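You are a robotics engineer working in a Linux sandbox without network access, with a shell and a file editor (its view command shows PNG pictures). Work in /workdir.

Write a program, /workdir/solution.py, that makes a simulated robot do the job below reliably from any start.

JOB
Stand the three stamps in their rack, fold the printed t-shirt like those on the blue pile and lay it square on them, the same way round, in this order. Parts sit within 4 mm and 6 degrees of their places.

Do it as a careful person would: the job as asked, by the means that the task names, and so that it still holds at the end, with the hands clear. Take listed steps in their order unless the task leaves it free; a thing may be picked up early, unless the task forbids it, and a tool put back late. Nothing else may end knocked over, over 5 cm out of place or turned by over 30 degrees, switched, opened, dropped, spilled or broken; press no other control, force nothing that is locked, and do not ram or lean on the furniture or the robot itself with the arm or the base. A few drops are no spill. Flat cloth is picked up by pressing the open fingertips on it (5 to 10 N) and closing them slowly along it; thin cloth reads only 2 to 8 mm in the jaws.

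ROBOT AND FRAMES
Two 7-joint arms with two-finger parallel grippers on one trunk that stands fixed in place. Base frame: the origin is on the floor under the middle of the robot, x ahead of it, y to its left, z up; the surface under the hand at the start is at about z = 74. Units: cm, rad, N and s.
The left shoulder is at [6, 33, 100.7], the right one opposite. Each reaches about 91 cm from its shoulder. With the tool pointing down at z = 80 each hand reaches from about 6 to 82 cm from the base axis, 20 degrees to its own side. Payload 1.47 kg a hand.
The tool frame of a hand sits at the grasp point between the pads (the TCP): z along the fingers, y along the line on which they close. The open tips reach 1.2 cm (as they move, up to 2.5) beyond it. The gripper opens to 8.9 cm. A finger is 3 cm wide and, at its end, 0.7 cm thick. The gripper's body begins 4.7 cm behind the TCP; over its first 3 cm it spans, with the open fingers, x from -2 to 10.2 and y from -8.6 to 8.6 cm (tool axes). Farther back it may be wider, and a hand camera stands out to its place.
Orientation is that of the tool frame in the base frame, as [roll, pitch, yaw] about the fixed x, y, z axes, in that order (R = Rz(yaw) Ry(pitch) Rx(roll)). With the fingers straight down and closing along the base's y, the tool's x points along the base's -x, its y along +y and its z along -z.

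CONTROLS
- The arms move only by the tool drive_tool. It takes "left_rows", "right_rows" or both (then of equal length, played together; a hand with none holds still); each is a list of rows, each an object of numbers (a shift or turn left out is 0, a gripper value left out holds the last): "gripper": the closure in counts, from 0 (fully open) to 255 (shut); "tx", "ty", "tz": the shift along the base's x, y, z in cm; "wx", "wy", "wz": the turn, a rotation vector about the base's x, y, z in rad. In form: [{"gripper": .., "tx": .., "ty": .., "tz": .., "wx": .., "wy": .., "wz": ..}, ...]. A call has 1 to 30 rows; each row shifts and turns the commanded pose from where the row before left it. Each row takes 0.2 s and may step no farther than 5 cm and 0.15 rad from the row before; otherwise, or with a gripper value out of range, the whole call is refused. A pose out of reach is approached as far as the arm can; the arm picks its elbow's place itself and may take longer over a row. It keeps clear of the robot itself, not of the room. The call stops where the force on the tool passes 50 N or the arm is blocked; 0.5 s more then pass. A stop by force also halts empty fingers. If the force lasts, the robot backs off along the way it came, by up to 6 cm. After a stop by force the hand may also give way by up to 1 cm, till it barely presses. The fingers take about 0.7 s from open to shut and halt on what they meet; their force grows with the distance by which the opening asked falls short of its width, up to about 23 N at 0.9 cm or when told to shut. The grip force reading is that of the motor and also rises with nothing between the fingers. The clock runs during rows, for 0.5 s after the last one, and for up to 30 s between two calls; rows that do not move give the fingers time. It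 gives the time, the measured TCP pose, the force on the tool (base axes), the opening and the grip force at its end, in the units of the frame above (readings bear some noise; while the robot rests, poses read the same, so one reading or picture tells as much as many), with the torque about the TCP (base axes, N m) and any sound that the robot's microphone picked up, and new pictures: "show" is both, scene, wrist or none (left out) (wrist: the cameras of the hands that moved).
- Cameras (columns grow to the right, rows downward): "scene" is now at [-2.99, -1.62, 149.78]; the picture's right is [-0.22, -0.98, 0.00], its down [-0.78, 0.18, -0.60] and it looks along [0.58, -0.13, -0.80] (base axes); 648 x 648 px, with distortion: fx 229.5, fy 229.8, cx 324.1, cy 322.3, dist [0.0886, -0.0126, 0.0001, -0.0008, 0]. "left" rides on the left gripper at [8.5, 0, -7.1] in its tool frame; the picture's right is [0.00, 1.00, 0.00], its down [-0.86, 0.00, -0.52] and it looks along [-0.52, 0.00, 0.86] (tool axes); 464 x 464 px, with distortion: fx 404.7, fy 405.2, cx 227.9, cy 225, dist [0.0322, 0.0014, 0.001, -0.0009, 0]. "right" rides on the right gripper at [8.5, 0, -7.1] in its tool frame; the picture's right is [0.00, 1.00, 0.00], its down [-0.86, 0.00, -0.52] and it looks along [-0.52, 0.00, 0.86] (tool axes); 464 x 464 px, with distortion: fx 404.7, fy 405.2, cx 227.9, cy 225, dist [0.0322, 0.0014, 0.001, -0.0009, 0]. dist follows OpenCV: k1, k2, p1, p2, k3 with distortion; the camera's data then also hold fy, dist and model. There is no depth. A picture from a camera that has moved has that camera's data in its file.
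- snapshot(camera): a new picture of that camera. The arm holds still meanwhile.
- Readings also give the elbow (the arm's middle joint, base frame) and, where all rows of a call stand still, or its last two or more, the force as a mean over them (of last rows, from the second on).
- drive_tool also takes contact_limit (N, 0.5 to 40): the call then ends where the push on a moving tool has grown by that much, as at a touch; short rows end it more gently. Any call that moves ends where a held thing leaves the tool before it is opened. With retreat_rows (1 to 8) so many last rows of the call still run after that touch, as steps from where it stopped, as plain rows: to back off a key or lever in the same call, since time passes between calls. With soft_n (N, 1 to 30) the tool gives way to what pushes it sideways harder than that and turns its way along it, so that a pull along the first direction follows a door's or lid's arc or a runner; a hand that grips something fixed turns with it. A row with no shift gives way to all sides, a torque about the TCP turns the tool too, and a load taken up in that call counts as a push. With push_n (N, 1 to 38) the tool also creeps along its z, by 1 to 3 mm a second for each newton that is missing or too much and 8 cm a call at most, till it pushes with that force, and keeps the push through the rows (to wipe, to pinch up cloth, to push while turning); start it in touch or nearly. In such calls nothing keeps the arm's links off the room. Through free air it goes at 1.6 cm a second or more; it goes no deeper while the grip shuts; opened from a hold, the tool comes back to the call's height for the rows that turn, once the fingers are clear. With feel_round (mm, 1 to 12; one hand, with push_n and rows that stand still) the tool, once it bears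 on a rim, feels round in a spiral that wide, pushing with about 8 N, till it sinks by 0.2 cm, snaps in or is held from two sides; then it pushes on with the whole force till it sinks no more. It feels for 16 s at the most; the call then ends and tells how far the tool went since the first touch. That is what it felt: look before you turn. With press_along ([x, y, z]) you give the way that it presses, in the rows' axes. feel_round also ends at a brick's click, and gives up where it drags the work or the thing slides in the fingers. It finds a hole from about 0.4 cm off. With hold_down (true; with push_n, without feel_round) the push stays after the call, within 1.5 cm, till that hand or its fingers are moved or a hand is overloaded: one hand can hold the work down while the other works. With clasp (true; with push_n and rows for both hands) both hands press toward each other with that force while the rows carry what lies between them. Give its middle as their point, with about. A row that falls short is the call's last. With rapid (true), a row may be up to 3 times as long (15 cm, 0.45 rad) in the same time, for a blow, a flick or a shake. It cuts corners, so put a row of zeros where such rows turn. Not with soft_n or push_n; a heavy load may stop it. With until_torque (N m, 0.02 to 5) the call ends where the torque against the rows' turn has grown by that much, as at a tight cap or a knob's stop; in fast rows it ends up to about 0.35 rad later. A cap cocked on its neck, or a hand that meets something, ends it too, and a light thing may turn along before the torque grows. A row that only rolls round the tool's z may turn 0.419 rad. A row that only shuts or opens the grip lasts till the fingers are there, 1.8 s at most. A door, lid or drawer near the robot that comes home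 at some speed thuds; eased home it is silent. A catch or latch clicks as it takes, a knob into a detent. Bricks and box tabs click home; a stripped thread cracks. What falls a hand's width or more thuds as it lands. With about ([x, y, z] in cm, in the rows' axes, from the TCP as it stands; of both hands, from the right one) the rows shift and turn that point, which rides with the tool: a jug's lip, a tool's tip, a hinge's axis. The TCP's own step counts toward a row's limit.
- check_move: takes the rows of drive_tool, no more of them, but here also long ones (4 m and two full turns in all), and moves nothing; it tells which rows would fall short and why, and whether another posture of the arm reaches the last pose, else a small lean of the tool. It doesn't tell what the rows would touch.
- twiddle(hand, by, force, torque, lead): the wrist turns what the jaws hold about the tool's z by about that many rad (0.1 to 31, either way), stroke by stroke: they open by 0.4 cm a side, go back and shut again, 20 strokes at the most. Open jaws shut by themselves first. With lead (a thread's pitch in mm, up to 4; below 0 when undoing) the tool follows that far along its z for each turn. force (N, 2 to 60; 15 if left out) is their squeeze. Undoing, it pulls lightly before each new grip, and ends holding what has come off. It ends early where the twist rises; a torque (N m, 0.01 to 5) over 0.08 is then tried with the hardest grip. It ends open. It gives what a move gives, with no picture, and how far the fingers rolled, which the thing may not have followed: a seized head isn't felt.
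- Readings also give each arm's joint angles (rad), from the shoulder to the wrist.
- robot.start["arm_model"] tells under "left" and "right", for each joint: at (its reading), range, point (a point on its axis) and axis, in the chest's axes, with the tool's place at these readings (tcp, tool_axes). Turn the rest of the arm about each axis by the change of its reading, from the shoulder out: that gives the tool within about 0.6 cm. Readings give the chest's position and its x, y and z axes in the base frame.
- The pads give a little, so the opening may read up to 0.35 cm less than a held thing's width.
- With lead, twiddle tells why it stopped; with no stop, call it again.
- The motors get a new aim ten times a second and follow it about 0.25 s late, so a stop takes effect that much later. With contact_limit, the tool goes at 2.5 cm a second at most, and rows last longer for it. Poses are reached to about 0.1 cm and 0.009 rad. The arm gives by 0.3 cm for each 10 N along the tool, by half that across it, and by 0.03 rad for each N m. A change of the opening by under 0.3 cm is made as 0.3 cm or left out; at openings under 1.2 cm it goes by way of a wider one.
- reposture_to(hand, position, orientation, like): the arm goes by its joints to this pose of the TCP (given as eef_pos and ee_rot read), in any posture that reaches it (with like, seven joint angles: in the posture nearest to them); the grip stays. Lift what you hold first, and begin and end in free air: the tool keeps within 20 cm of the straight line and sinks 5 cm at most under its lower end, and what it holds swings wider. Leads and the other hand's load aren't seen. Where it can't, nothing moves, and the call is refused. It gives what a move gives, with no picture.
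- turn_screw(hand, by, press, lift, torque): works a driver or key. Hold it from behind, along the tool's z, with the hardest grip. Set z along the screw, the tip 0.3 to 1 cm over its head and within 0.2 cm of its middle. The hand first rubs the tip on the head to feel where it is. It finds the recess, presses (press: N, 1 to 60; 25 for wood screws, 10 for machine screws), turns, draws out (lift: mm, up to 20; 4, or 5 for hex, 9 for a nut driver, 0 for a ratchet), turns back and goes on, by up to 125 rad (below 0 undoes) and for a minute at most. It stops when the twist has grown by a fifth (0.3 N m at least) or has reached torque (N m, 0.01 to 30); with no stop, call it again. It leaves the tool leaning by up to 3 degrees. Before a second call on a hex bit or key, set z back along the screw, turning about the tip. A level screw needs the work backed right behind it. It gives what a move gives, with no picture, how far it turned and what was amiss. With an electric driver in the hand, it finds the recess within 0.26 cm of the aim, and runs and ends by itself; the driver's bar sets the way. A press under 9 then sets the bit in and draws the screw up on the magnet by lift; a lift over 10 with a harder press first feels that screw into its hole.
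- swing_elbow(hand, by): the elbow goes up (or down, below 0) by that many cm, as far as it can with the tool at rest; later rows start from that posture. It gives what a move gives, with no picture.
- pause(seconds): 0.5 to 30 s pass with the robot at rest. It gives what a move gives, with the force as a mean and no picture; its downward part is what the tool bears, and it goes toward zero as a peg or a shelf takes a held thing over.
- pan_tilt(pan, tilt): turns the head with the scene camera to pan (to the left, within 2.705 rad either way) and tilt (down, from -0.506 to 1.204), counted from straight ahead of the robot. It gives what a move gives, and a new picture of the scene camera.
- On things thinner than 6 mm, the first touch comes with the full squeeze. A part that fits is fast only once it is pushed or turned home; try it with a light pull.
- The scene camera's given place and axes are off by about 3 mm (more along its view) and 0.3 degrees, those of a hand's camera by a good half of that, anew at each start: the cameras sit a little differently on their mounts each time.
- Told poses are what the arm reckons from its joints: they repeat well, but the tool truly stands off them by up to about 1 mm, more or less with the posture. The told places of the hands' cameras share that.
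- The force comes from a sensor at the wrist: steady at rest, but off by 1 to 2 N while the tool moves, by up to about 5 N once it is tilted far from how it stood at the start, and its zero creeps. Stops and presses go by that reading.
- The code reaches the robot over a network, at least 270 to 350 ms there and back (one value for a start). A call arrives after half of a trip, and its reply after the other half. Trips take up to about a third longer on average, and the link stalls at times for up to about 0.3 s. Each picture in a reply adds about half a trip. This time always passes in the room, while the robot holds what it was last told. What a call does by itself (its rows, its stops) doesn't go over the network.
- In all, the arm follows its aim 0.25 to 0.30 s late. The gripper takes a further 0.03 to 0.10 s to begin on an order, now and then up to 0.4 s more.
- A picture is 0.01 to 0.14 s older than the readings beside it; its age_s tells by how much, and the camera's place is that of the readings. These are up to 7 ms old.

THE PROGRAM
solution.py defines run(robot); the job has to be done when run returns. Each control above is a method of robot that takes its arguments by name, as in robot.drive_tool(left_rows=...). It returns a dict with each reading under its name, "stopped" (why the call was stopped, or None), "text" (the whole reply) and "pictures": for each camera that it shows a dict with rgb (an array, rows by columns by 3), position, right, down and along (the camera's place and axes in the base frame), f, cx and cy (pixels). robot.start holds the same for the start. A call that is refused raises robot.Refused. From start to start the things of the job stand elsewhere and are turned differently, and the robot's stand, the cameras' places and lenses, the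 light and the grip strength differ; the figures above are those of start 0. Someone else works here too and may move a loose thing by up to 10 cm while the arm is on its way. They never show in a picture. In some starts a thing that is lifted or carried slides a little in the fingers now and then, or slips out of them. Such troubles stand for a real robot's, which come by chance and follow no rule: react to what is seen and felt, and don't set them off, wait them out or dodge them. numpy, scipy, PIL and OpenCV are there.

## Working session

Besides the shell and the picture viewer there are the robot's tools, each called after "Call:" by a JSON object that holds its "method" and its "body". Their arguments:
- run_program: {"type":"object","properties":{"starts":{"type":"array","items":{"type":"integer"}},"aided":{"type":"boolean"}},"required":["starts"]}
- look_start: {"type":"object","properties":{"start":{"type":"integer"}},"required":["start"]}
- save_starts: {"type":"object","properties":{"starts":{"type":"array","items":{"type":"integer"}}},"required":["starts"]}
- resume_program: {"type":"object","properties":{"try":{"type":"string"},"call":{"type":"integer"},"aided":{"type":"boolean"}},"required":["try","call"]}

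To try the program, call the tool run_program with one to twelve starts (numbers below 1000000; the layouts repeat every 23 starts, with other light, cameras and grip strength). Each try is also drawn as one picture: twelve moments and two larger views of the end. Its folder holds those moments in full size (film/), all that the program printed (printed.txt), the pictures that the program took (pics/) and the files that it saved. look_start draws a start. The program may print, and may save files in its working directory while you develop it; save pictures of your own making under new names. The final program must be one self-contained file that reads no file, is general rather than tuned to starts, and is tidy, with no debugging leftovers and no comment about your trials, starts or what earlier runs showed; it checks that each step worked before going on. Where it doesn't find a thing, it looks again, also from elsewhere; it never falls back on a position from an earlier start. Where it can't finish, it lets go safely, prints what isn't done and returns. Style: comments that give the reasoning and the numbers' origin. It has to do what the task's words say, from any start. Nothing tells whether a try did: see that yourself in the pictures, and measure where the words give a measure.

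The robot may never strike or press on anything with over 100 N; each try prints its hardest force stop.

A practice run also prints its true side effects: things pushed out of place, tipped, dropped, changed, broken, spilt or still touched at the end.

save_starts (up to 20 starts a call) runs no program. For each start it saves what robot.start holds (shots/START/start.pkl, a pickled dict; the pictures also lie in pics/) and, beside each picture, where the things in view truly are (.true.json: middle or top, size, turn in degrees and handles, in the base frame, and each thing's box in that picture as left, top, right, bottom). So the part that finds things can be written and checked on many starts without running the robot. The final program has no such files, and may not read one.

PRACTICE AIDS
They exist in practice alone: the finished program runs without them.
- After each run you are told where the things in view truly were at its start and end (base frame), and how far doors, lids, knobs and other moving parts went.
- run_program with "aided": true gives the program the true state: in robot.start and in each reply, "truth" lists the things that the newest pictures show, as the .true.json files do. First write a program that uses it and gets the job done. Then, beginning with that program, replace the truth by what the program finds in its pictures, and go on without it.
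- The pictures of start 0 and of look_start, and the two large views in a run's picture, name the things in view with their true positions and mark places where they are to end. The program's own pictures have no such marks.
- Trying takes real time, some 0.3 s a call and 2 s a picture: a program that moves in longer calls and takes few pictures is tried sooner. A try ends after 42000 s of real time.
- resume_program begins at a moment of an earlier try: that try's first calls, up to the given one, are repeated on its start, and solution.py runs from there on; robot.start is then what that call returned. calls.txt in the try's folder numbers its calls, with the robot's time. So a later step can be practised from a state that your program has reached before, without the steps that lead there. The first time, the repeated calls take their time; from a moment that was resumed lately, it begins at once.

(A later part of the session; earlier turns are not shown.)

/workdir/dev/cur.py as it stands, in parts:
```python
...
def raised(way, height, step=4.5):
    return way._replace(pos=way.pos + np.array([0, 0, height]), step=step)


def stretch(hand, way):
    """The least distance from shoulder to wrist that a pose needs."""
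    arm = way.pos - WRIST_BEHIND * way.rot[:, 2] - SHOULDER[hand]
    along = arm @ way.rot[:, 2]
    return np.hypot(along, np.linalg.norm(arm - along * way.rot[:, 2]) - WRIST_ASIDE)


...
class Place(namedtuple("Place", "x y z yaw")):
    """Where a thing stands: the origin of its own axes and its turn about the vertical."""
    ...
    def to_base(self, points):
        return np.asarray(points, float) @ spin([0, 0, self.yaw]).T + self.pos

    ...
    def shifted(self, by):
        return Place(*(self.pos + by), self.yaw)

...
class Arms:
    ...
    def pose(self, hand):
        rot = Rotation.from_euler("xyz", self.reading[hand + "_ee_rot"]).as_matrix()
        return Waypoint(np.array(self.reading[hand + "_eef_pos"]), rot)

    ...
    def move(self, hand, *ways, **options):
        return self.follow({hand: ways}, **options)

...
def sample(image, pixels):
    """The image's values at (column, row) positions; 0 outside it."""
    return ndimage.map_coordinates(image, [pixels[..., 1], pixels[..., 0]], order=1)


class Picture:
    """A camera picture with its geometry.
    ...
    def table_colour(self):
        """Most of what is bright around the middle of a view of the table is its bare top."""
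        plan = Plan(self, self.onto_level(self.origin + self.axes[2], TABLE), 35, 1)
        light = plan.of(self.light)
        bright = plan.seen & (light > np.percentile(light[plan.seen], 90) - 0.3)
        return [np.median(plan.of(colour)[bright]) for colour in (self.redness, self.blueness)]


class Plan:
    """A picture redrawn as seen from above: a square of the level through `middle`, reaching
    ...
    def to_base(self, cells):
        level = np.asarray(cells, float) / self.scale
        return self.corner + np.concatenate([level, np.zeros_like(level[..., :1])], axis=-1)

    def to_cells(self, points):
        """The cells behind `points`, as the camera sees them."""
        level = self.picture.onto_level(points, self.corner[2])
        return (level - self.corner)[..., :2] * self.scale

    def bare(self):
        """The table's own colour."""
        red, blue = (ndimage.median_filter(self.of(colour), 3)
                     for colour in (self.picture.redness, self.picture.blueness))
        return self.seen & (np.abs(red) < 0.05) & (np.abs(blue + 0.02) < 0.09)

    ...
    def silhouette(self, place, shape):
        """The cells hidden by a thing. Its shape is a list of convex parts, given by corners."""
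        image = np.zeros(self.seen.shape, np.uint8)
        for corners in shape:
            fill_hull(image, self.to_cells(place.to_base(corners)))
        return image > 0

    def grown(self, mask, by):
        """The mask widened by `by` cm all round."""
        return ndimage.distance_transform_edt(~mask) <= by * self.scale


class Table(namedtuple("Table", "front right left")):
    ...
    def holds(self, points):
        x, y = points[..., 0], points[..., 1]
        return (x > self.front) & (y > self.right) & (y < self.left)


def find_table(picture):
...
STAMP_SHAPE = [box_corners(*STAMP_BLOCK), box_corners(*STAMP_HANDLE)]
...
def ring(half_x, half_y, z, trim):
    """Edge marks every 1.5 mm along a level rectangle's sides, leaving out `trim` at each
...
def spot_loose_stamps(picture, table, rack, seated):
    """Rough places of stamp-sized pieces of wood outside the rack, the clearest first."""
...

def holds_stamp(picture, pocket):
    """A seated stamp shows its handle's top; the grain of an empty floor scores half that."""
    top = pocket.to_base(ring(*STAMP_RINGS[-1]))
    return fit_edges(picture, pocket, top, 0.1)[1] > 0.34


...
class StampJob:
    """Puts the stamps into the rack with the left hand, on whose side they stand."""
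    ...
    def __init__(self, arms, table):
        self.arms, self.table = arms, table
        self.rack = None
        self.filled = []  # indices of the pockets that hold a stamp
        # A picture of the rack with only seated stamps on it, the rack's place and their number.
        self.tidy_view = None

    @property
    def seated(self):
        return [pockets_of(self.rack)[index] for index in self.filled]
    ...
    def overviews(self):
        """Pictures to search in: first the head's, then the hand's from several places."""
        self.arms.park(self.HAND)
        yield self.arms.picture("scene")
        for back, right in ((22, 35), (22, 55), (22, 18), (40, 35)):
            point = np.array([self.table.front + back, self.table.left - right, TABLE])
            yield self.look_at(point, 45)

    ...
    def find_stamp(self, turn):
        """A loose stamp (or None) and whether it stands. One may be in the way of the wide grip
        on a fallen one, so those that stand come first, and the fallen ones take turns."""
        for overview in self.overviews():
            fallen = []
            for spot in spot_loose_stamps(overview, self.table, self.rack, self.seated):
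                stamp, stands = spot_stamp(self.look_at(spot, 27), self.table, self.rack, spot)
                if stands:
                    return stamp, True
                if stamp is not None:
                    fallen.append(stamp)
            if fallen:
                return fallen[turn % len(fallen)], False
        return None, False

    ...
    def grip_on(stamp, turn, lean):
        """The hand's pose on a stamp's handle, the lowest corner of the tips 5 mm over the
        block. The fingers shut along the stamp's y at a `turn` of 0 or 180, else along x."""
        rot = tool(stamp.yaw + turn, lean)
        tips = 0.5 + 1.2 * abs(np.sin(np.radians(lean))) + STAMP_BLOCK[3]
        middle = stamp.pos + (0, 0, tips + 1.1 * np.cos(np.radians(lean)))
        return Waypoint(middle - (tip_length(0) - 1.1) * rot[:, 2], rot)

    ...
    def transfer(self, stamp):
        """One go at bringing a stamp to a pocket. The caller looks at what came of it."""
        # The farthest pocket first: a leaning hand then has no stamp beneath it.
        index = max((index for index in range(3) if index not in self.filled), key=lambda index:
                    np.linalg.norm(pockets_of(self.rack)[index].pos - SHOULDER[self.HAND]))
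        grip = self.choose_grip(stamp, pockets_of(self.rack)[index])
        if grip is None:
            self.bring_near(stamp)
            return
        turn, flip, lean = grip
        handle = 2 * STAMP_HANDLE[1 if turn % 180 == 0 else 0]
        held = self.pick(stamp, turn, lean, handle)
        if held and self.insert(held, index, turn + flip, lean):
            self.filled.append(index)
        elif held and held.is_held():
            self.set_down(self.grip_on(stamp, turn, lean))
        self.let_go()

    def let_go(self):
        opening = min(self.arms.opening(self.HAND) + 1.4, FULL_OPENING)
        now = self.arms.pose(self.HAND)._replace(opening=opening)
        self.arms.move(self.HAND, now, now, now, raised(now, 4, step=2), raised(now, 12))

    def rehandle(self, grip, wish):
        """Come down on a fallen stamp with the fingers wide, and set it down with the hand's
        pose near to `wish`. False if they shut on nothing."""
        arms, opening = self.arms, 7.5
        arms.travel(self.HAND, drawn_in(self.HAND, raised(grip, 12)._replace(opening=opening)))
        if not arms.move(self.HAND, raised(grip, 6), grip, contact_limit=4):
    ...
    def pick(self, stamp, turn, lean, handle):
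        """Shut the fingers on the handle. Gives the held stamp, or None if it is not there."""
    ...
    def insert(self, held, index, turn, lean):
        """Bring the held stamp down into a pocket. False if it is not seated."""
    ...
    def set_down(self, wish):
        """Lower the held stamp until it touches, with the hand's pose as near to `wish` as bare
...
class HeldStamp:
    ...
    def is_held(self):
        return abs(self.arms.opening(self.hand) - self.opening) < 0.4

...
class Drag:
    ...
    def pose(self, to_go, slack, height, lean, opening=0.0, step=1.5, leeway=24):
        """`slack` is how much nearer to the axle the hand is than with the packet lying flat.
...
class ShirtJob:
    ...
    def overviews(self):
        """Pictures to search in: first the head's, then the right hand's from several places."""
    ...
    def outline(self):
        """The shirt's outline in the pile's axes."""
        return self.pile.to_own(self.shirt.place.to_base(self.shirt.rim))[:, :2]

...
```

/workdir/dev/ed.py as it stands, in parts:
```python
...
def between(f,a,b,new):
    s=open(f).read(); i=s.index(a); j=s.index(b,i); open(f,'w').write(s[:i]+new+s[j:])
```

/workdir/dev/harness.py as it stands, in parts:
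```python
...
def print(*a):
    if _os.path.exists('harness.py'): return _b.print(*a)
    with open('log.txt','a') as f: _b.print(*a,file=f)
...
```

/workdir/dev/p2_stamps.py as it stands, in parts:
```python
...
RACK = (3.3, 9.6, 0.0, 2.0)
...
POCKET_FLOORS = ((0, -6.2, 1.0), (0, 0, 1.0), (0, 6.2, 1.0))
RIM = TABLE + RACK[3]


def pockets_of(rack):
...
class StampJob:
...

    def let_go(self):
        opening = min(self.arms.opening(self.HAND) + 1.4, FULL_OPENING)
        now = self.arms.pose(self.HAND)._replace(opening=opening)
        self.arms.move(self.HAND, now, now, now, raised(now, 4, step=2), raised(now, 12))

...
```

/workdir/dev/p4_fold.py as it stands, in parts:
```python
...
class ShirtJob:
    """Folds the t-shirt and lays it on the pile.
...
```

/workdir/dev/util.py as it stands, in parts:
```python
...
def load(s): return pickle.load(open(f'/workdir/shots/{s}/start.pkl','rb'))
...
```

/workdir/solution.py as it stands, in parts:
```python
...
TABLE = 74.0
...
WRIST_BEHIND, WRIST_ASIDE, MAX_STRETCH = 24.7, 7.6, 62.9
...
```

```bash
cd /workdir/dev && cat p1_base.py
```

```text
"""Stand three stamps in their rack, then fold the t-shirt and lay it on its pile.

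Lengths are in cm, angles in degrees and forces in N, all in the robot's base frame.
"""
from collections import namedtuple
from functools import cached_property, partial
from itertools import product

import cv2
import numpy as np
from scipy import ndimage
from scipy.interpolate import CubicHermiteSpline
from scipy.spatial.transform import Rotation

# ------------------------------------------------------------------------------ robot

HANDS = ("left", "right")
TABLE = 74.0
TABLE_WIDTH = 140.0
SHOULDER = {"left": np.array([6, 33, 100.7]), "right": np.array([6, -33, 100.7])}
MIRROR = {"left": -1, "right": 1}  # the arms' joints count in mirrored senses
FULL_OPENING = 8.9
CAMERA_ON_TOOL = np.array([8.5, 0, -7.1])
CAMERA_SLANT = 31.0  # between a hand camera's view and the fingers

# From the arm model: the wrist's middle lies 24.7 cm behind the TCP and 7.6 cm off the
# tool's axis, and upper arm and forearm add up to 64.9 cm, of which 2 are kept in hand.
WRIST_BEHIND, WRIST_ASIDE, MAX_STRETCH = 24.7, 7.6, 62.9


class Trouble(Exception):
    """A step failed and could not be put right."""


class Mishap(Trouble):
    """A step was broken off, but may work after a fresh look."""


# One corner of a hand's path. The hand gets there in rows of at most `step` cm, while its
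# fingers go to `opening` (None: they stay).
Waypoint = namedtuple("Waypoint", "pos rot opening step", defaults=(None, 4.5))


def spin(vector):
    """The rotation matrix of a rotation vector."""
    return Rotation.from_rotvec(vector, degrees=True).as_matrix()


def wrap(angle, period=360):
    """The angle of least size that equals `angle` up to whole periods."""
    return (angle + period / 2) % period - period / 2


def bearing(vector):
    return np.degrees(np.arctan2(vector[1], vector[0]))


def flat(points):
    """Points as complex numbers x + iy, which makes turning many of them a product."""
    points = np.asarray(points, float)
    return points[..., 0] + 1j * points[..., 1]


def heading(yaw):
    return np.exp(1j * np.radians(yaw))


def tool(yaw, lean=0.0):
    """Fingers down, the camera looking towards `yaw`; `lean` swings the tips that way."""
    return spin([0, 0, yaw]) @ spin([0, -lean, 0]) @ np.diag([-1.0, 1.0, -1.0])


def parked(hand):
    """High and to the side, where a hand hides nothing on the table from the head camera."""
    y, yaw = {"left": (36, 90), "right": (-48, -90)}[hand]
    return Waypoint(np.array([36.0, y, 116.0]), tool(yaw))


def tip_length(opening):
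    """How far the tips reach beyond the TCP (the fingers swing on links as they shut)."""
    return np.interp(opening, [0, 4.4, 7.0, FULL_OPENING], [2.4, 2.35, 1.75, 1.2])


def tips_at(point, rot, opening=0.0, step=4.5):
    """The waypoint that brings the middle between the fingertips to `point`."""
    return Waypoint(np.asarray(point) - tip_length(opening) * rot[:, 2], rot, opening, step)


def raised(way, height, step=4.5):
    return way._replace(pos=way.pos + np.array([0, 0, height]), step=step)


def stretch(hand, way):
    """The least distance from shoulder to wrist that a pose needs."""
    arm = way.pos - WRIST_BEHIND * way.rot[:, 2] - SHOULDER[hand]
    along = arm @ way.rot[:, 2]
    return np.hypot(along, np.linalg.norm(arm - along * way.rot[:, 2]) - WRIST_ASIDE)


def first_in_reach(hand, ways, spare=0.0):
    """The first of some poses that the arm reaches, or else the nearest."""
    return min(ways, key=lambda way: max(stretch(hand, way), MAX_STRETCH - spare))


def drawn_in(hand, way):
    """A waypoint in free air, moved level towards the shoulder until it is in easy reach."""
    inward = (SHOULDER[hand] - way.pos) * (1, 1, 0)
    excess = max(0.0, stretch(hand, way) - MAX_STRETCH + 1)
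    return way._replace(pos=way.pos + 1.2 * excess * inward / np.linalg.norm(inward))


def wrist_roll(hand, way):
    """The last joint's angle with the elbow up. It ends at 175 either way, which is where
    the hand camera faces the shoulder."""
    yaw = bearing(way.rot[:, 1]) - 90
    return wrap(MIRROR[hand] * (bearing(way.pos - SHOULDER[hand]) - yaw) - 180)


class Place(namedtuple("Place", "x y z yaw")):
    """Where a thing stands: the origin of its own axes and its turn about the vertical."""

    @property
    def pos(self):
        return np.array(self[:3], float)

    def to_base(self, points):
        return np.asarray(points, float) @ spin([0, 0, self.yaw]).T + self.pos

    def to_own(self, points):
        return (np.asarray(points, float) - self.pos) @ spin([0, 0, self.yaw])

    def shifted(self, by):
        return Place(*(self.pos + by), self.yaw)

    def at(self, x, y, z, turn=0.0):
        """The place at its own x and y, on the level z."""
        return Place(*self.to_base((x, y, 0))[:2], z, self.yaw + turn)


class Arms:
    """Moves the hands through waypoints and keeps the latest readings."""

    def __init__(self, robot):
        self.robot = robot
        self.reading = dict(robot.start, pictures={})  # a hand may start beside the table
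        self.table_colour = {}  # as each camera sees it

    def pose(self, hand):
        rot = Rotation.from_euler("xyz", self.reading[hand + "_ee_rot"]).as_matrix()
        return Waypoint(np.array(self.reading[hand + "_eef_pos"]), rot)

    def opening(self, hand):
        return self.reading[hand + "_gripper_width"]

    def picture(self, camera):
        """The picture that came with the last move if it is unused, else a new one."""
        data = self.reading.get("pictures", {}).pop(camera, None)
        if data is None:
            data = self.robot.snapshot(camera=camera)["pictures"][camera]
        if camera not in self.table_colour:
            self.table_colour[camera] = Picture(data).table_colour()
        picture = Picture(data, self.table_colour[camera])
        if camera in HANDS:
            picture.hide_fingers(self.pose(camera), self.opening(camera))
        return picture

    def rows(self, paths, split=True):
        """Rows that take each hand from where it is through its path, all in step."""
        rows = {hand + "_rows": [] for hand in paths}
        at = {hand: self.pose(hand) for hand in paths}
        for ways in zip(*paths.values()):
            legs, count = {}, 1
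            for hand, way in zip(paths, ways):
                shift = way.pos - at[hand].pos
                turn = Rotation.from_matrix(way.rot @ at[hand].rot.T).as_rotvec()
                legs[hand], at[hand] = np.r_[shift, turn], way
                if split:  # a row may turn by 0.15 rad at most
                    need = max(np.linalg.norm(shift) / way.step, np.linalg.norm(turn) / 0.14)
                    count = max(count, int(np.ceil(need)))
            for hand, way in zip(paths, ways):
                row = dict(zip(("tx", "ty", "tz", "wx", "wy", "wz"),
                               (legs[hand] / count).tolist()))
                if way.opening is not None:
                    row["gripper"] = int(round(255 * (1 - way.opening / FULL_OPENING)))
                rows[hand + "_rows"] += [row] * count
        return rows

    def can_follow(self, paths):
        reply = self.robot.check_move(**self.rows(paths, split=False))
        return "would fall short" not in reply["text"]

    def follow(self, paths, show=None, **options):
        """Drive along {hand: [waypoints]}. False if something stopped the move."""
        rows = self.rows(paths)
        count = len(next(iter(rows.values())))
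        for first in range(0, count, 30):
            if show and first + 30 >= count:
                options["show"] = show
            part = {name: some[first:first + 30] for name, some in rows.items()}
            self.reading = self.robot.drive_tool(**part, **options)
            if self.reading["stopped"]:
                return False
        return True

    def move(self, hand, *ways, **options):
        return self.follow({hand: ways}, **options)

    def is_at(self, hand, way, within=0.6):
        now = self.pose(hand)
        turn = Rotation.from_matrix(way.rot @ now.rot.T).magnitude()
        return np.linalg.norm(way.pos - now.pos) < within and turn < 0.05

    def set_fingers(self, hands, opening, **options):
        self.follow({hand: [self.pose(hand)._replace(opening=opening)] * 2 for hand in hands},
                    **options)

    def open_wide(self, hand):
        """Wide open, the fingers hide least from the hand's camera."""
        if self.opening(hand) < FULL_OPENING - 0.5:
            self.set_fingers([hand], FULL_OPENING)

    def swing(self, hand, way):
        """Go through free air by the joints, to the posture with the elbow up. That keeps
        the elbows off the wall and off each other, and the joints away from their ends.
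        False if the pose is not reached."""
        like = [np.radians(MIRROR[hand] * bearing(way.pos - SHOULDER[hand])),
                0.3, 0.0, 1.7, 0.0, 1.2, np.radians(wrist_roll(hand, way))]
        try:
            self.reading = self.robot.reposture_to(
                hand=hand, position=[float(value) for value in way.pos],
                orientation=Rotation.from_matrix(way.rot).as_euler("xyz").tolist(),
                like=[float(angle) for angle in like])
        except self.robot.Refused:
            if not self.can_follow({hand: [way]}):
                return False
            self.move(hand, way)
        if way.opening is not None and abs(way.opening - self.opening(hand)) > 0.3:
            self.set_fingers([hand], way.opening)
        return self.is_at(hand, way)

    def rise(self, hands, height):
        """Lift the hands to `height` over the table, where they are lower."""
        lacks = {hand: TABLE + height - self.pose(hand).pos[2] for hand in hands}
        paths = {hand: [raised(self.pose(hand), min(lack, 5)),
                        drawn_in(hand, raised(self.pose(hand), lack))]
                 for hand, lack in lacks.items() if lack > 1}
        if paths:
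            self.follow(paths)

    def travel(self, hand, way):
        """A swing may sag by 5 cm, so it starts from a height where that hits nothing. From a
        twisted posture there may be no direct one; the hand then goes by its parking place."""
        self.rise([hand], 16)
        if self.swing(hand, way):
            return
        self.rise([hand], 25)
        self.swing(hand, parked(hand))
        if not self.swing(hand, way):
            raise Trouble(f"the {hand} hand cannot get to {np.round(way.pos)}")

    def park(self, hand):
        if not self.is_at(hand, parked(hand)):
            self.travel(hand, parked(hand))

    def withdraw(self):
        """Lower whatever is still held until it touches, let go of it, and park the hands."""
        holding = [hand for hand in HANDS
                   if self.reading[hand + "_gripper_force"] > 5 and self.opening(hand) > 0.15]
        if holding:
            down = max(self.pose(hand).pos[2] for hand in holding) - TABLE
            self.follow({hand: [raised(self.pose(hand), -down, step=0.5)] for hand in holding},
                        contact_limit=4)
            self.set_fingers(holding, min(max(map(self.opening, holding)) + 2, FULL_OPENING))
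        for hand in HANDS:
            self.park(hand)

    def look_down(self, hand, point, distance, yaw):
        """A hand picture of `point` from `distance` away: from straight above if the arm
        gets there, else from as little aslant towards the shoulder as it needs."""
        outward = bearing(point - SHOULDER[hand])
        for slant in range(0, 50, 5):
            tilt = spin(spin([0, 0, outward]) @ [0, -slant, 0])
            rot = tilt @ tool(yaw, -CAMERA_SLANT)
            way = Waypoint(point + distance * tilt[:, 2] - rot @ CAMERA_ON_TOOL, rot)
            if stretch(hand, way) < MAX_STRETCH - 1:
                break
        self.travel(hand, way)
        return self.picture(hand)


# ---------------------------------------------------------------------------- pictures

def box_corners(half_x, half_y, low, high):
    return np.array(list(product((-half_x, half_x), (-half_y, half_y), (low, high))), float)


def fill_hull(image, pixels, value=1):
    """Paint the convex hull of some points, to a sixteenth of a pixel."""
    hull = cv2.convexHull(np.round(np.clip(pixels, -5000, 5000) * 16).astype(np.int32))
    cv2.fillConvexPoly(image, hull, value, shift=4)


def sample(image, pixels):
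    """The image's values at (column, row) positions; 0 outside it."""
    return ndimage.map_coordinates(image, [pixels[..., 1], pixels[..., 0]], order=1)


class Picture:
    """A camera picture with its geometry.

    Colours are log ratios, taken against the bare table's in the same camera, so that
    neither shade nor colour cast matters. Against the table, wood is redder (red over green)
    by 0.2 to 0.3 and the cloth bluer (blue over red) by 0.75; the limits lie halfway.
    """

    def __init__(self, data, table_colour=(0.0, 0.0)):
        self.origin = np.array(data["position"], float)
        self.axes = np.array([data["right"], data["down"], data["along"]], float)
        self.focal = np.array([data["f"], data.get("fy", data["f"])])
        self.centre = np.array([data["cx"], data["cy"]])
        self.distortion = data.get("dist", np.zeros(5))
        rgb = np.asarray(data["rgb"], np.float32)
        self.light = np.log(rgb.mean(axis=2) + 4)
        red, green, blue = cv2.split(np.log(cv2.GaussianBlur(rgb, (0, 0), 0.8) + 4))
        self.redness = red - green - table_colour[0]
        self.blueness = blue - red - table_colour[1]
        self.clear = np.ones(self.light.shape, np.float32)  # 0 where a finger is in the way

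    def project(self, points):
        local = (np.asarray(points, float) - self.origin) @ self.axes.T
        depth = np.maximum(local[..., 2], 0.1)
        # The lens model bends back far outside the picture, so stop short of that.
        x, y = (np.clip(local[..., axis] / depth, -1.6, 1.6) for axis in (0, 1))
        k1, k2, p1, p2, k3 = self.distortion
        r2 = x * x + y * y
        gain = 1 + r2 * (k1 + r2 * (k2 + r2 * k3))
        bent = np.stack([x * gain + 2 * p1 * x * y + p2 * (r2 + 2 * x * x),
                         y * gain + 2 * p2 * x * y + p1 * (r2 + 2 * y * y)], axis=-1)
        return bent * self.focal + self.centre

    def onto_level(self, points, z):
        """Where the lines of sight through `points` meet the level z."""
        rays = np.asarray(points, float) - self.origin
        return self.origin + rays * (z - self.origin[2]) / rays[..., 2:]

    def hide_fingers(self, pose, opening):
        """Mask each finger: 3 cm wide, 0.7 cm thick at its tip, thicker towards its links."""
        tip, inner = tip_length(opening), opening / 2 - 0.1
        sections = ((tip + 0.1, 1.4, 1.0), (tip - 1.2, 1.7, 1.6), (tip - 6.5, 2.0, 4.5))
        for side in (-1, 1):
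            corners = [(x, side * y, z) for z, half, thick in sections
                       for x in (-half, half) for y in (inner, inner + thick)]
            fill_hull(self.clear, self.project(corners @ pose.rot.T + pose.pos), 0)

    @cached_property
    def slopes(self):
        """Slopes (across, down) of lightness and redness. The broad slopes are taken off,
        because shadows have soft edges and things sharp ones."""
        return [[ndimage.gaussian_filter(image, 1.1, order=order)
                 - ndimage.gaussian_filter(image, 4.0, order=order) for order in ((0, 1), (1, 0))]
                for image in (self.light, 2 * self.redness)]

    def edge_strength(self, pixels, along):
        """From 0 to 1, for edges in the directions `along`. It levels off at steps of more
        than about a fifth, so that no single strong edge rules a fit."""
        power = sum((sample(across, pixels) * along[:, 1] - sample(down, pixels) * along[:, 0]) ** 2
                    for across, down in self.slopes)
        return power ** 0.75 / (power ** 0.75 + 0.045 ** 1.5)

    def table_colour(self):
        """Most of what is bright around the middle of a view of the table is its bare top."""
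        plan = Plan(self, self.onto_level(self.origin + self.axes[2], TABLE), 35, 1)
        light = plan.of(self.light)
        bright = plan.seen & (light > np.percentile(light[plan.seen], 90) - 0.3)
        return [np.median(plan.of(colour)[bright]) for colour in (self.redness, self.blueness)]


class Plan:
    """A picture redrawn as seen from above: a square of the level through `middle`, reaching
    `radius` to each side, with `scale` cells per cm. Columns run along x, rows along y."""

    def __init__(self, picture, middle, radius, scale):
        self.picture, self.scale = picture, scale
        self.corner = np.asarray(middle, float) - (radius, radius, 0)
        cells = np.arange(int(2 * radius * scale) + 1)
        self.points = self.to_base(np.stack(np.meshgrid(cells, cells), axis=-1))
        self.pixels = picture.project(self.points)
        self.seen = self.of(picture.clear) > 0.99

    def of(self, image):
        return sample(image, self.pixels)

    def to_base(self, cells):
        level = np.asarray(cells, float) / self.scale
        return self.corner + np.concatenate([level, np.zeros_like(level[..., :1])], axis=-1)

    def to_cells(self, points):
        """The cells behind `points`, as the camera sees them."""
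        level = self.picture.onto_level(points, self.corner[2])
        return (level - self.corner)[..., :2] * self.scale

    def bare(self):
        """The table's own colour."""
        red, blue = (ndimage.median_filter(self.of(colour), 3)
                     for colour in (self.picture.redness, self.picture.blueness))
        return self.seen & (np.abs(red) < 0.05) & (np.abs(blue + 0.02) < 0.09)

    def wood(self):
        return self.seen & (self.of(self.picture.redness) > 0.12)

    def cloth(self):
        """The white arms are as blue as the cloth's blurred edge, but fully blue only where they
        are burnt out, and the cloth is never much more than half that bright."""
        blue = self.of(self.picture.blueness * (self.picture.light < np.log(200))) * self.seen
        return (blue > 0.36) & ndimage.binary_dilation(blue > 0.55, iterations=self.scale + 1)

    def silhouette(self, place, shape):
        """The cells hidden by a thing. Its shape is a list of convex parts, given by corners."""
        image = np.zeros(self.seen.shape, np.uint8)
        for corners in shape:
            fill_hull(image, self.to_cells(place.to_base(corners)))
        return image > 0

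    def grown(self, mask, by):
        """The mask widened by `by` cm all round."""
        return ndimage.distance_transform_edt(~mask) <= by * self.scale


class Table(namedtuple("Table", "front right left")):
    """The table's edges: x of the front one, y of the two sides."""

    def holds(self, points):
        x, y = points[..., 0], points[..., 1]
        return (x > self.front) & (y > self.right) & (y < self.left)


def find_table(picture):
    plan = Plan(picture, (60, -15, TABLE), 100, 2)
    labels, _ = ndimage.label(ndimage.binary_opening(plan.bare(), iterations=2))
    ahead = labels[np.linalg.norm(plan.points[..., :2] - (60, -15), axis=-1) < 45]
    if not ahead.any():
        return None
    x, y, _ = plan.points[labels == np.bincount(ahead[ahead > 0]).argmax()].T
    # The top's front face has the same colour; seen from the head it adds about 1.3 cm.
    front = np.percentile(x[np.abs(y + 15) < 40], 0.3) + 1.3
    # The walls have much the table's colour. Only the front right corner shows against the
    # floor, so the left edge goes by the table's width.
    right = y[(x > front) & (x < front + 8)].min()
    return Table(front, right, right + TABLE_WIDTH)
```

```bash
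cd /workdir/dev && cat > edge.py <<'E'
import json,pickle,numpy as np,glob
import cur as S
for s in range(1000,1023):
    st=pickle.load(open(f'../shots/{s}/start.pkl','rb'))
    d=st['pictures']['scene']
    p=S.Picture(d); p=S.Picture(d,p.table_colour()); t=S.find_table(p)
    th=json.load(open(f'../shots/{s}/pics/000_scene.true.json'))['things']
    r=[x for x in th if x['name']=='stamp rack']
    ss=[x for x in th if x['name']=='carved stamp']
    print(s%23,'front %.1f left %.0f'%(t.front,t.left),'rack',[(round(x['centre'][0]-t.front),round(x['centre'][1]),round(x['yaw'])) for x in r],'stamps',[(round(x['centre'][0]-t.front),round(x['centre'][1])) for x in ss])
E
python edge.py; grep -n "dev_drop" -A25 *.py | grep -v "^solution\|^cur" | head -60
```

```text
11 front 42.8 left 38 rack [(31, 19, 53)] stamps [(6, -4), (15, 1), (26, -9)]
12 front 42.8 left 39 rack [(18, 20, -86)] stamps [(12, -5), (15, 4), (22, 5)]
13 front 33.8 left 40 rack [(34, 11, -88)] stamps [(26, 20), (12, -6), (24, -1)]
14 front 43.3 left 40 rack [(20, 20, 112)] stamps [(4, 8), (22, -4), (11, -4)]
15 front 28.3 left 61 rack [(33, 37, -164)] stamps [(12, 34), (24, 12), (5, 12)]
16 front 33.3 left 56 rack [(36, 18, 54)] stamps [(16, 23), (8, 29), (9, 15)]
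17 front 37.8 left 60 rack [(27, 29, -5)] stamps [(18, 32), (5, 20), (16, 17)]
18 front 32.8 left 46 rack [(36, 17, -102)] stamps [(14, 27), (18, -2), (9, 2)]
19 front 43.3 left 45 rack [(17, 29, 131)] stamps [(6, 2), (28, 10), (25, -3)]
20 front 33.3 left 66 rack [(32, 32, 27)] stamps [(5, 34), (20, 17), (9, 11)]
21 front 33.3 left 50 rack [(26, 25, -109)] stamps [(4, 18), (33, 11), (6, 6)]
22 front 33.3 left 49 rack [(30, 27, -74)] stamps [(27, 7), (18, 5), (8, 4)]
0 front 32.8 left 49 rack [(25, 14, 180)] stamps [(9, 7), (16, 27), (15, 16)]
1 front 28.8 left 56 rack [(14, 39, 146)] stamps [(16, 8), (20, 17), (34, 16)]
2 front 37.8 left 56 rack [(36, 24, -161)] stamps [(20, 36), (6, 17), (25, 21)]
3 front 37.3 left 54 rack [(29, 22, -172)] stamps [(16, 10), (14, 27), (6, 14)]
4 front 38.3 left 46 rack [(27, 29, -174)] stamps [(6, 12), (17, -1), (10, 4)]
5 front 37.8 left 60 rack [(35, 29, 97)] stamps [(12, 31), (10, 14), (20, 36)]
6 front 37.8 left 49 rack [(33, 27, -111)] stamps [(32, 15), (19, 2), (14, 19)]
7 front 33.3 left 41 rack [(22, 12, -85)] stamps [(5, 12), (7, -4), (18, -10)]
8 front 28.3 left 54 rack [(17, 27, -86)] stamps [(15, 6), (12, 16), (32, 16)]
9 front 38.3 left 51 rack [(24, 24, 95)] stamps [(9, 1), (32, 10), (8, 26)]
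10 front 33.8 left 55 rack [(26, 32, 93)] stamps [(21, 8), (30, 22), (11, 16)]
harness.py:52:def dev_drop(job,lifted,path):
harness.py-53-    # development only: open the fingers in mid carry, to practise the recovery
harness.py-54-    if sys._getframe(2).f_code.co_name!='insert' or not DROPS: return False
harness.py-55-    d=DROPS.pop(0)
harness.py-56-    if d is None: return False
harness.py-57-    k,tilt,off=d
harness.py-58-    ways=([lifted]+path)[:k+1]; w=ways[-1]; w=w._replace(pos=w.pos+off,rot=w.rot@spin(tilt))
harness.py-59-    job.arms.move('left',*ways,w,w,w._replace(opening=8),w._replace(opening=8),w._replace(opening=8),ways[-1]._replace(opening=0)); print('DROPPED'); return True
harness.py-60-import sys
--
p2_stamps.py:451:        if dev_drop(self, lifted, path): return False  #DEV
p2_stamps.py-452-        return self.arms.move(self.HAND, lifted, *path, goal, goal, show="wrist")
p2_stamps.py-453-
p2_stamps.py-454-    def insert(self, held, index, turn, lean):
p2_stamps.py-455-        """Bring the held stamp down into a pocket. False if it is not seated."""
p2_stamps.py-456-        arms = self.arms
p2_stamps.py-457-        # Of the four corners to lead with, first those that the arm reaches best.
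p2_stamps.py-458-        corners = sorted(product((-1, 1), (-1, 1), [0]), key=lambda corner: stretch(
p2_stamps.py-459-            self.HAND, self.way_in(self.grip_on(pockets_of(self.rack)[index], turn, lean),
p2_stamps.py-460-                                   pockets_of(self.rack)[index], corner)[0]))
p2_stamps.py-461-        # A slide is allowed for while the fingers still have over half of the handle, which
p2_stamps.py-462-        # saves two carries. In the first go the stamp may slide while tilted, and so get askew.
p2_stamps.py-463-        for corner, most_slide in zip(corners, (0.8, 0.15)):
p2_stamps.py-464-            pockets = pockets_of(self.rack)
p2_stamps.py-465-            above = self.grip_on(pockets[index]._replace(z=TABLE + self.CARRY), turn, lean)
p2_stamps.py-466-            arrived = self.carry_to(above)
p2_stamps.py-467-            picture = arms.picture(self.HAND)
p2_stamps.py-468-            if not arrived or not held.is_held() or held.measure_slide(picture) > most_slide:
p2_stamps.py-469-                return False
p2_stamps.py-470-            marks = rack_marks(picture, self.rack, [held.place()] + self.seated)
p2_stamps.py-471-            marks = marks[np.linalg.norm(marks[:, 0] - pockets[index].pos, axis=1) < 8]
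p2_stamps.py-472-            pocket, fit = fit_edges(picture, pockets[index], marks, 0.8)
p2_stamps.py-473-            note('pocket', pocket.pos - pockets[index].pos, fit)  #DEV
p2_stamps.py-474-            if fit < 0.42:
p2_stamps.py-475-                return False
p2_stamps.py-476-            arms.move(self.HAND, *self.way_in(held.pose_for(pocket), pocket, corner),
--
p2_v023.py:436:        if dev_drop(self, lifted, path): return False  #DEV
p2_v023.py-437-        return self.arms.move(self.HAND, lifted, *path, goal, goal, show="wrist")
p2_v023.py-438-
p2_v023.py-439-    def insert(self, held, index, turn, lean):
p2_v023.py-440-        """Bring the held stamp down into a pocket. False if it is not seated."""
p2_v023.py-441-        arms = self.arms
p2_v023.py-442-        # Of the four corners to lead with, first those that the arm reaches best.
p2_v023.py-443-        corners = sorted(product((-1, 1), (-1, 1), [0]), key=lambda corner: stretch(
p2_v023.py-444-            self.HAND, self.way_in(self.grip_on(pockets_of(self.rack)[index], turn, lean),
p2_v023.py-445-                                   pockets_of(self.rack)[index], corner)[0]))
p2_v023.py-446-        for corner in corners[:2]:
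p2_v023.py-447-            pockets = pockets_of(self.rack)
p2_v023.py-448-            above = self.grip_on(pockets[index]._replace(z=TABLE + self.CARRY), turn, lean)
p2_v023.py-449-            arrived = self.carry_to(above)
p2_v023.py-450-            picture = arms.picture(self.HAND)
p2_v023.py-451-            if not arrived or not held.is_held() or abs(held.slid_by(picture)) > 0.15:
p2_v023.py-452-                return False
p2_v023.py-453-            marks = rack_marks(picture, self.rack, [held.place()] + self.seated)
p2_v023.py-454-            marks = marks[np.linalg.norm(marks[:, 0] - pockets[index].pos, axis=1) < 8]
p2_v023.py-455-            pocket, fit = fit_edges(picture, pockets[index], marks, 0.8)
p2_v023.py-456-            note('pocket', pocket.pos - pockets[index].pos, fit)  #DEV
p2_v023.py-457-            if fit < 0.42:
p2_v023.py-458-                return False
```

```bash
cd /workdir && ls runs | grep 079; d=$(ls -d runs/079*210*); cat $d/printed.txt | tail -20; sed -n 1,80p $d/calls.txt | cut -c1-150
```

```text
079_start205
079_start207
079_start208
079_start209
079_start210
079_start211
079_start212
079_start213
079_start214
079_start215
079_start216
079_start218
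Not done: standing the stamps in their rack and laying the folded t-shirt neatly on the pile, because only 2 of the stamps are in the rack.
1 2.5 s reposture_to
2 4.7 s reposture_to
3 6.1 s pan_tilt
4 6.6 s snapshot
5 11.1 s reposture_to
6 11.4 s snapshot
7 16.1 s reposture_to
8 16.4 s snapshot
9 18.7 s reposture_to
10 19.0 s snapshot
11 22.2 s reposture_to
12 23.9 s drive_tool
13 28.0 s drive_tool
14 30.5 s drive_tool
15 34.9 s drive_tool
16 37.5 s drive_tool
17 39.3 s drive_tool
18 42.6 s reposture_to
19 42.9 s snapshot
20 46.1 s reposture_to
21 47.6 s drive_tool
22 53.3 s drive_tool
23 57.3 s drive_tool
24 57.6 s snapshot
25 61.2 s drive_tool
26 67.5 s drive_tool
27 70.1 s drive_tool
28 72.0 s drive_tool
29 74.1 s reposture_to
30 74.5 s snapshot
31 79.3 s reposture_to
32 79.6 s snapshot
33 81.9 s reposture_to
34 82.2 s snapshot
35 85.4 s reposture_to
36 87.1 s drive_tool
37 91.2 s drive_tool
38 93.6 s drive_tool
39 98.0 s drive_tool
40 105.2 s drive_tool
41 107.9 s drive_tool
42 109.5 s drive_tool
43 111.5 s reposture_to
44 111.8 s snapshot
45 116.6 s reposture_to
46 116.9 s snapshot
47 119.1 s reposture_to
48 119.4 s snapshot
49 121.8 s reposture_to
50 123.4 s drive_tool
51 127.5 s drive_tool
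52 129.8 s drive_tool
53 132.6 s drive_tool
54 135.2 s drive_tool
55 137.1 s drive_tool
56 140.0 s reposture_to
57 140.3 s snapshot
58 145.0 s reposture_to
59 145.3 s snapshot
60 147.8 s reposture_to
61 148.2 s snapshot
62 151.8 s reposture_to
63 153.4 s drive_tool
64 157.6 s drive_tool
65 160.1 s drive_tool
66 163.9 s drive_tool
67 171.2 s drive_tool
68 174.1 s drive_tool
69 175.7 s drive_tool
70 178.0 s reposture_to
71 178.3 s snapshot
72 182.8 s reposture_to
73 183.2 s snapshot
74 185.2 s reposture_to
75 185.5 s snapshot
76 187.2 s reposture_to
77 187.5 s snapshot
78 190.5 s reposture_to
79 190.8 s snapshot
80 193.8 s reposture_to
```

```bash
cd /workdir/dev && cat ed.py && cp p2_stamps.py p2_v078.py && python - <<'E'
s=open('p2_stamps.py').read()
def sub(a,b):
    global s
    assert s.count(a)==1,(s.count(a),a)
    s=s.replace(a,b)
sub('''        self.tidy_view = None

''','''        self.tidy_view = None
        self.overview = None  # the picture in which the latest loose stamp was found

''')
sub('''        for overview in self.overviews():
            fallen = []
            for spot in spot_loose_stamps(overview, self.table, self.rack, self.seated):
''','''        for overview in self.overviews():
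            self.overview, fallen = overview, []
            for spot in spot_loose_stamps(overview, self.table, self.rack, self.seated):
''')
sub('''        held = self.pick(stamp, turn, lean, handle)
        if held and self.insert(held, index, turn + flip, lean):
            self.filled.append(index)
        elif held and held.is_held():
            self.set_down(self.grip_on(stamp, turn, lean))
        self.let_go()
''','''        held = self.pick(stamp, turn, lean, handle)
        if held:
            self.leave_edge(stamp)
            if held.is_held() and self.insert(held, index, turn + flip, lean):
                self.filled.append(index)
            elif held.is_held():
                self.set_down(self.grip_on(stamp, turn, lean))
        self.let_go()

    def leave_edge(self, stamp):
        """Near the table's edge, a fall from carrying height may end on the floor. So there the
        stamp first goes inward just 1 cm over the table, from where it would land on its face."""
        shift = way_from_edge(self.overview, self.table, stamp)
        if shift is not None:
            low = raised(self.arms.pose(self.HAND), 1.0, step=1.5)
            self.arms.move(self.HAND, low, low, low._replace(pos=low.pos + shift))
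''')
sub('''def holds_stamp(picture, pocket):
''','''def way_from_edge(picture, table, stamp):
    """The level shift over bare table that brings a stamp 14 cm from the front edge (three
    tumbles), or as near to that as other things allow. None if there is nothing to gain."""
    plan = Plan(picture, stamp.pos, 20, 1)
    # The margins allow for the blur of the table's edge and of the stamp's own outline.
    others = ~plan.bare() & table.holds(plan.points - (2, 0, 0))
    others &= ~plan.grown(plan.silhouette(stamp, STAMP_SHAPE), 1.5)
    blocked = plan.grown(others, 3.6) * 1.0  # so far the block's corners and the fingers reach
    for shift in product(np.arange(table.front + 14 - stamp.x, 1.5, -1),
                         sorted(range(-10, 11, 2), key=abs), [0]):
        if not sample(blocked, plan.to_cells(np.linspace(stamp.pos, stamp.pos + shift))).any():
            return shift
    return None


def holds_stamp(picture, pocket):
''')
open('p2_stamps.py','w').write(s)
E
cat build.sh; sh build.sh final; cp ../solution.py cur.py
cat > edge2.py <<'E'
import json,pickle,numpy as np,glob,os,time
import cur as S
res=[]
for s in sorted(int(x) for x in os.listdir('../shots')):
    st=pickle.load(open(f'../shots/{s}/start.pkl','rb'))
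    d=st['pictures']['scene']
    p=S.Picture(d); p=S.Picture(d,p.table_colour()); t=S.find_table(p)
    th=json.load(open(f'../shots/{s}/pics/000_scene.true.json'))['things']
    for x in th:
        if x['name']!='carved stamp': continue
        pl=S.Place(*x['centre'][:2],74,x['yaw'])
        if pl.x-t.front>12.5: continue
        sh=S.way_from_edge(p,t,pl)
        res.append((s%23,s,round(pl.x-t.front),None if sh is None else (round(pl.x-t.front+sh[0]),sh[1])))
res.sort()
print(len(res),'short:',[r for r in res if r[3] is None or r[3][0]<12])
E
python edge2.py
```

```text
def sub(f,a,b):
    s=open(f).read(); assert s.count(a)==1,(f,s.count(a),a); open(f,'w').write(s.replace(a,b))
def between(f,a,b,new):
    s=open(f).read(); i=s.index(a); j=s.index(b,i); open(f,'w').write(s[:i]+new+s[j:])
cd /workdir/dev
if [ "$1" = final ]; then cat p1_base.py p2_stamps.py p3_see.py p4_fold.py p5_run.py | grep -v "#DEV" > ../solution.py
else cat p1_base.py p2_stamps.py p3_see.py p4_fold.py p5_run.py harness.py e8.py > ../solution.py; fi
155 short: [(14, 14, 12, None)]
```

```bash
cd /workdir/dev && cat > edge3.py <<'E'
import json,pickle,numpy as np,os
import cur as S
from scipy.spatial.distance import cdist
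def outline(x):
    pl=S.Place(*x['centre'][:2],74,x['yaw'])
    return pl.to_base(S.ring(x['size'][0]/2,x['size'][1]/2,0,0)[:,0])[:,:2]
res=[]
for s in sorted(int(x) for x in os.listdir('../shots')):
    st=pickle.load(open(f'../shots/{s}/start.pkl','rb'))
    d=st['pictures']['scene']
    p=S.Picture(d); p=S.Picture(d,p.table_colour()); t=S.find_table(p)
    th=json.load(open(f'../shots/{s}/pics/000_scene.true.json'))['things']
    for x in th:
        if x['name']!='carved stamp': continue
        pl=S.Place(*x['centre'][:2],74,x['yaw'])
        sh=S.way_from_edge(p,t,pl)
        if sh is None: continue
        oth=np.concatenate([outline(y) for y in th if y is not x and 'size' in y])
        gap=min(cdist(outline(x)+k*np.array(sh[:2]),oth).min() for k in np.linspace(0,1,12))
        g=S.StampJob.grip_on(pl.shifted(sh),0,0)
        res.append((round(gap,1),s,np.round(sh[:2]).tolist(),round(S.stretch('left',S.raised(g,7.6)),1),round(S.stretch('left',S.raised(S.StampJob.grip_on(pl.shifted(sh),0,20),7.6)),1)))
res.sort(); print(res[:8]); print(sorted(res,key=lambda r:-r[3])[:4])
E
python edge3.py; cat bres2.sh; cat p5_run.py | tail -60
```

```text
[(np.float64(0.0), 1057, [6.0, -2.0], np.float64(45.7), np.float64(51.4)), (np.float64(0.0), 1067, [6.0, 4.0], np.float64(40.1), np.float64(31.2)), (np.float64(0.0), 1088, [10.0, -10.0], np.float64(45.8), np.float64(42.6)), (np.float64(0.1), 1019, [9.0, -10.0], np.float64(45.4), np.float64(42.1)), (np.float64(0.1), 1042, [9.0, -10.0], np.float64(45.4), np.float64(42.1)), (np.float64(0.1), 1065, [9.0, -10.0], np.float64(45.4), np.float64(42.1)), (np.float64(0.3), 7, [9.0, -10.0], np.float64(45.0), np.float64(41.7)), (np.float64(0.3), 1034, [6.0, 6.0], np.float64(41.0), np.float64(45.8))]
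[(np.float64(1.9), 1046, [8.0, -4.0], np.float64(58.6), np.float64(59.8)), (np.float64(2.1), 1000, [8.0, -4.0], np.float64(58.3), np.float64(59.4)), (np.float64(2.3), 1023, [7.0, -4.0], np.float64(57.9), np.float64(59.0)), (np.float64(0.4), 11, [8.0, -2.0], np.float64(57.4), np.float64(58.9))]
cd /workdir/dev; cat p1_base.py p2_stamps.py p3_see.py p4_fold.py p5_run.py | grep -v "#DEV" | cat - $1 > ../solution.py


# ----------------------------------------------------------------------------- the job

def survey_table(arms):
    """Turn the head so that it has the whole table in view, and find the table's edges."""
    for hand in HANDS:
        arms.park(hand)
    for pan, tilt in ((-0.15, 0.93), (-0.35, 1.05), (0.05, 0.8)):
        arms.reading = arms.robot.pan_tilt(pan=pan, tilt=tilt)
        table = find_table(arms.picture("scene"))
        if table is not None:
            return table
    raise Trouble("the table was not found")


def run(robot):
    arms = Arms(robot)
    to_do = ["standing the stamps in their rack", "laying the folded t-shirt neatly on the pile"]
    try:
        table = survey_table(arms)
        stamps = StampJob(arms, table)
        stamps.run()
        print("The three stamps stand in their rack.")
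        print('SHIRT')  #DEV
        del to_do[0]
        ShirtJob(arms, table, stamps.rack).run()
    except (Trouble, robot.Refused) as trouble:
        print(f"Not done: {' and '.join(to_do)}, because {trouble}.")
    finally:
        try:
            arms.withdraw()
        except (Trouble, robot.Refused) as trouble:
            print(f"The hands are not parked, because {trouble}.")
```

```bash
cd /workdir/dev && python - <<'E'
from ed import *
between('p2_stamps.py','def way_from_edge','def holds_stamp','''def way_from_edge(picture, table, stamp):
    """The level shift over bare table that brings a stamp three times its size from the front
    edge, or as near to that as other things allow. None if there is nothing to gain."""
    plan = Plan(picture, stamp.pos, 20, 2)
    # The margins allow for the blur of the table's edge and of the stamp's own outline.
    others = ~ndimage.binary_closing(plan.bare()) & table.holds(plan.points - (2, 0, 0))
    others &= ~plan.grown(plan.silhouette(stamp, STAMP_SHAPE), 1.5)
    room = ndimage.distance_transform_edt(~others) / plan.scale
    for shift in product(np.arange(table.front + 14 - stamp.x, 1.5, -1),
                         sorted(range(-12, 13, 2), key=abs), [0]):
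        on_way = sample(room, plan.to_cells(np.linspace(stamp.pos, stamp.pos + shift, 20)))
        if on_way.min() >= min(on_way[0], 4.8):  # the block's corners and the fingers need 3.6
            return shift
    return None


''')
E
sh build.sh final; cp ../solution.py cur.py; python edge2.py; python edge3.py | sed 's/np.float64//g'
```

```text
155 short: [(14, 14, 12, None), (18, 1030, 7, (10, -4))]
[((0.7), 1044, [6.0, -12.0], (43.8), (34.8)), ((0.9), 1030, [3.0, -4.0], (45.1), (49.9)), ((0.9), 1057, [6.0, 8.0], (40.5), (45.0)), ((1.1), 22, [6.0, 8.0], (40.1), (44.6)), ((1.1), 1011, [6.0, 8.0], (40.1), (44.6)), ((1.2), 1088, [10.0, 12.0], (36.7), (37.4)), ((1.4), 1065, [9.0, 12.0], (36.2), (36.9)), ((1.4), 1080, [5.0, 8.0], (39.7), (44.2))]
[((3.4), 1000, [8.0, -6.0], (59.5), (60.4)), ((1.9), 11, [8.0, -4.0], (58.6), (59.8)), ((1.9), 1046, [8.0, -4.0], (58.6), (59.8)), ((1.9), 1092, [8.0, -4.0], (58.6), (59.8))]
```

```bash
cd /workdir/dev && python - <<'E'
from ed import *
between('p2_stamps.py','def way_from_edge','def holds_stamp','''def shifts_from_edge(picture, table, stamp):
    """Level shifts over bare table that take a stamp away from the front edge, the best first."""
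    plan = Plan(picture, stamp.pos, 20, 2)
    # The margins allow for the blur of the table's edge and of the stamp's own outline.
    others = ~ndimage.binary_closing(plan.bare()) & table.holds(plan.points - (2, 0, 0))
    others &= ~plan.grown(plan.silhouette(stamp, STAMP_SHAPE), 1.5)
    room = ndimage.distance_transform_edt(~others) / plan.scale
    for shift in product(np.arange(table.front + TUMBLE - stamp.x, 1.5, -1),
                         sorted(range(-12, 13, 2), key=abs), [0]):
        on_way = sample(room, plan.to_cells(np.linspace(stamp.pos, stamp.pos + shift, 20)))
        # The block's corners and the fingers need 3.6 cm, and the picture is good to about 1.
        if on_way.min() >= min(on_way[0], 4.8) and stamp.y + shift[1] < table.left - TUMBLE:
            yield shift


''')
sub('p2_stamps.py','''RIM = TABLE + RACK[3]
''','''RIM = TABLE + RACK[3]
TUMBLE = 14.0  # room for a dropped stamp to roll over three times
''')
between('p2_stamps.py','        shift = way_from_edge','    def let_go','''        low = raised(self.arms.pose(self.HAND), 1.0, step=1.5)
        for shift in shifts_from_edge(self.overview, self.table, stamp):
            inward = low._replace(pos=low.pos + shift)
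            if stretch(self.HAND, raised(inward, self.CARRY)) < MAX_STRETCH:
                self.arms.move(self.HAND, low, low, inward)
                return

''')
E
cat > only_stamps.py <<'E'

ShirtJob.run = lambda self: None
E
sh bres2.sh only_stamps.py; python -c "import ast;ast.parse(open('../solution.py').read())"; grep -n "def __init__" -A8 p4_fold.py | head -30
```

```text
120:    def __init__(self, packet, length, pile):
121-        pinches = [place.to_base((self.INSET - length / 2, 0, 0)) for place in (pile, packet)]
122-        # Coming from the left, the packet's right side rubs on the pile first and turns it a
123-        # little farther than the curve does, so that ends 2 degrees short.
124-        backs = heading([pile.yaw + 2, packet.yaw])
125-        axles = flat(pinches) + self.TRAIL * backs
126-        self.distance = abs(axles[1] - axles[0])
127-        self.curve = CubicHermiteSpline([0, self.distance], axles, backs)
128-        self.floor = packet.z - PILE_TOP
--
177:    def __init__(self, arms, table, rack):
178-        self.arms, self.table, self.rack = arms, table, rack
179-        self.shirt = self.pile = self.clutter = None
180-
181-    def run(self):
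182-        """Each round takes the step that the shirt's measured shape calls for, so a step that
183-        came to nothing is done again."""
184-        in_sight = False
185-        for _ in range(11):  # five steps, and as many to spare
```

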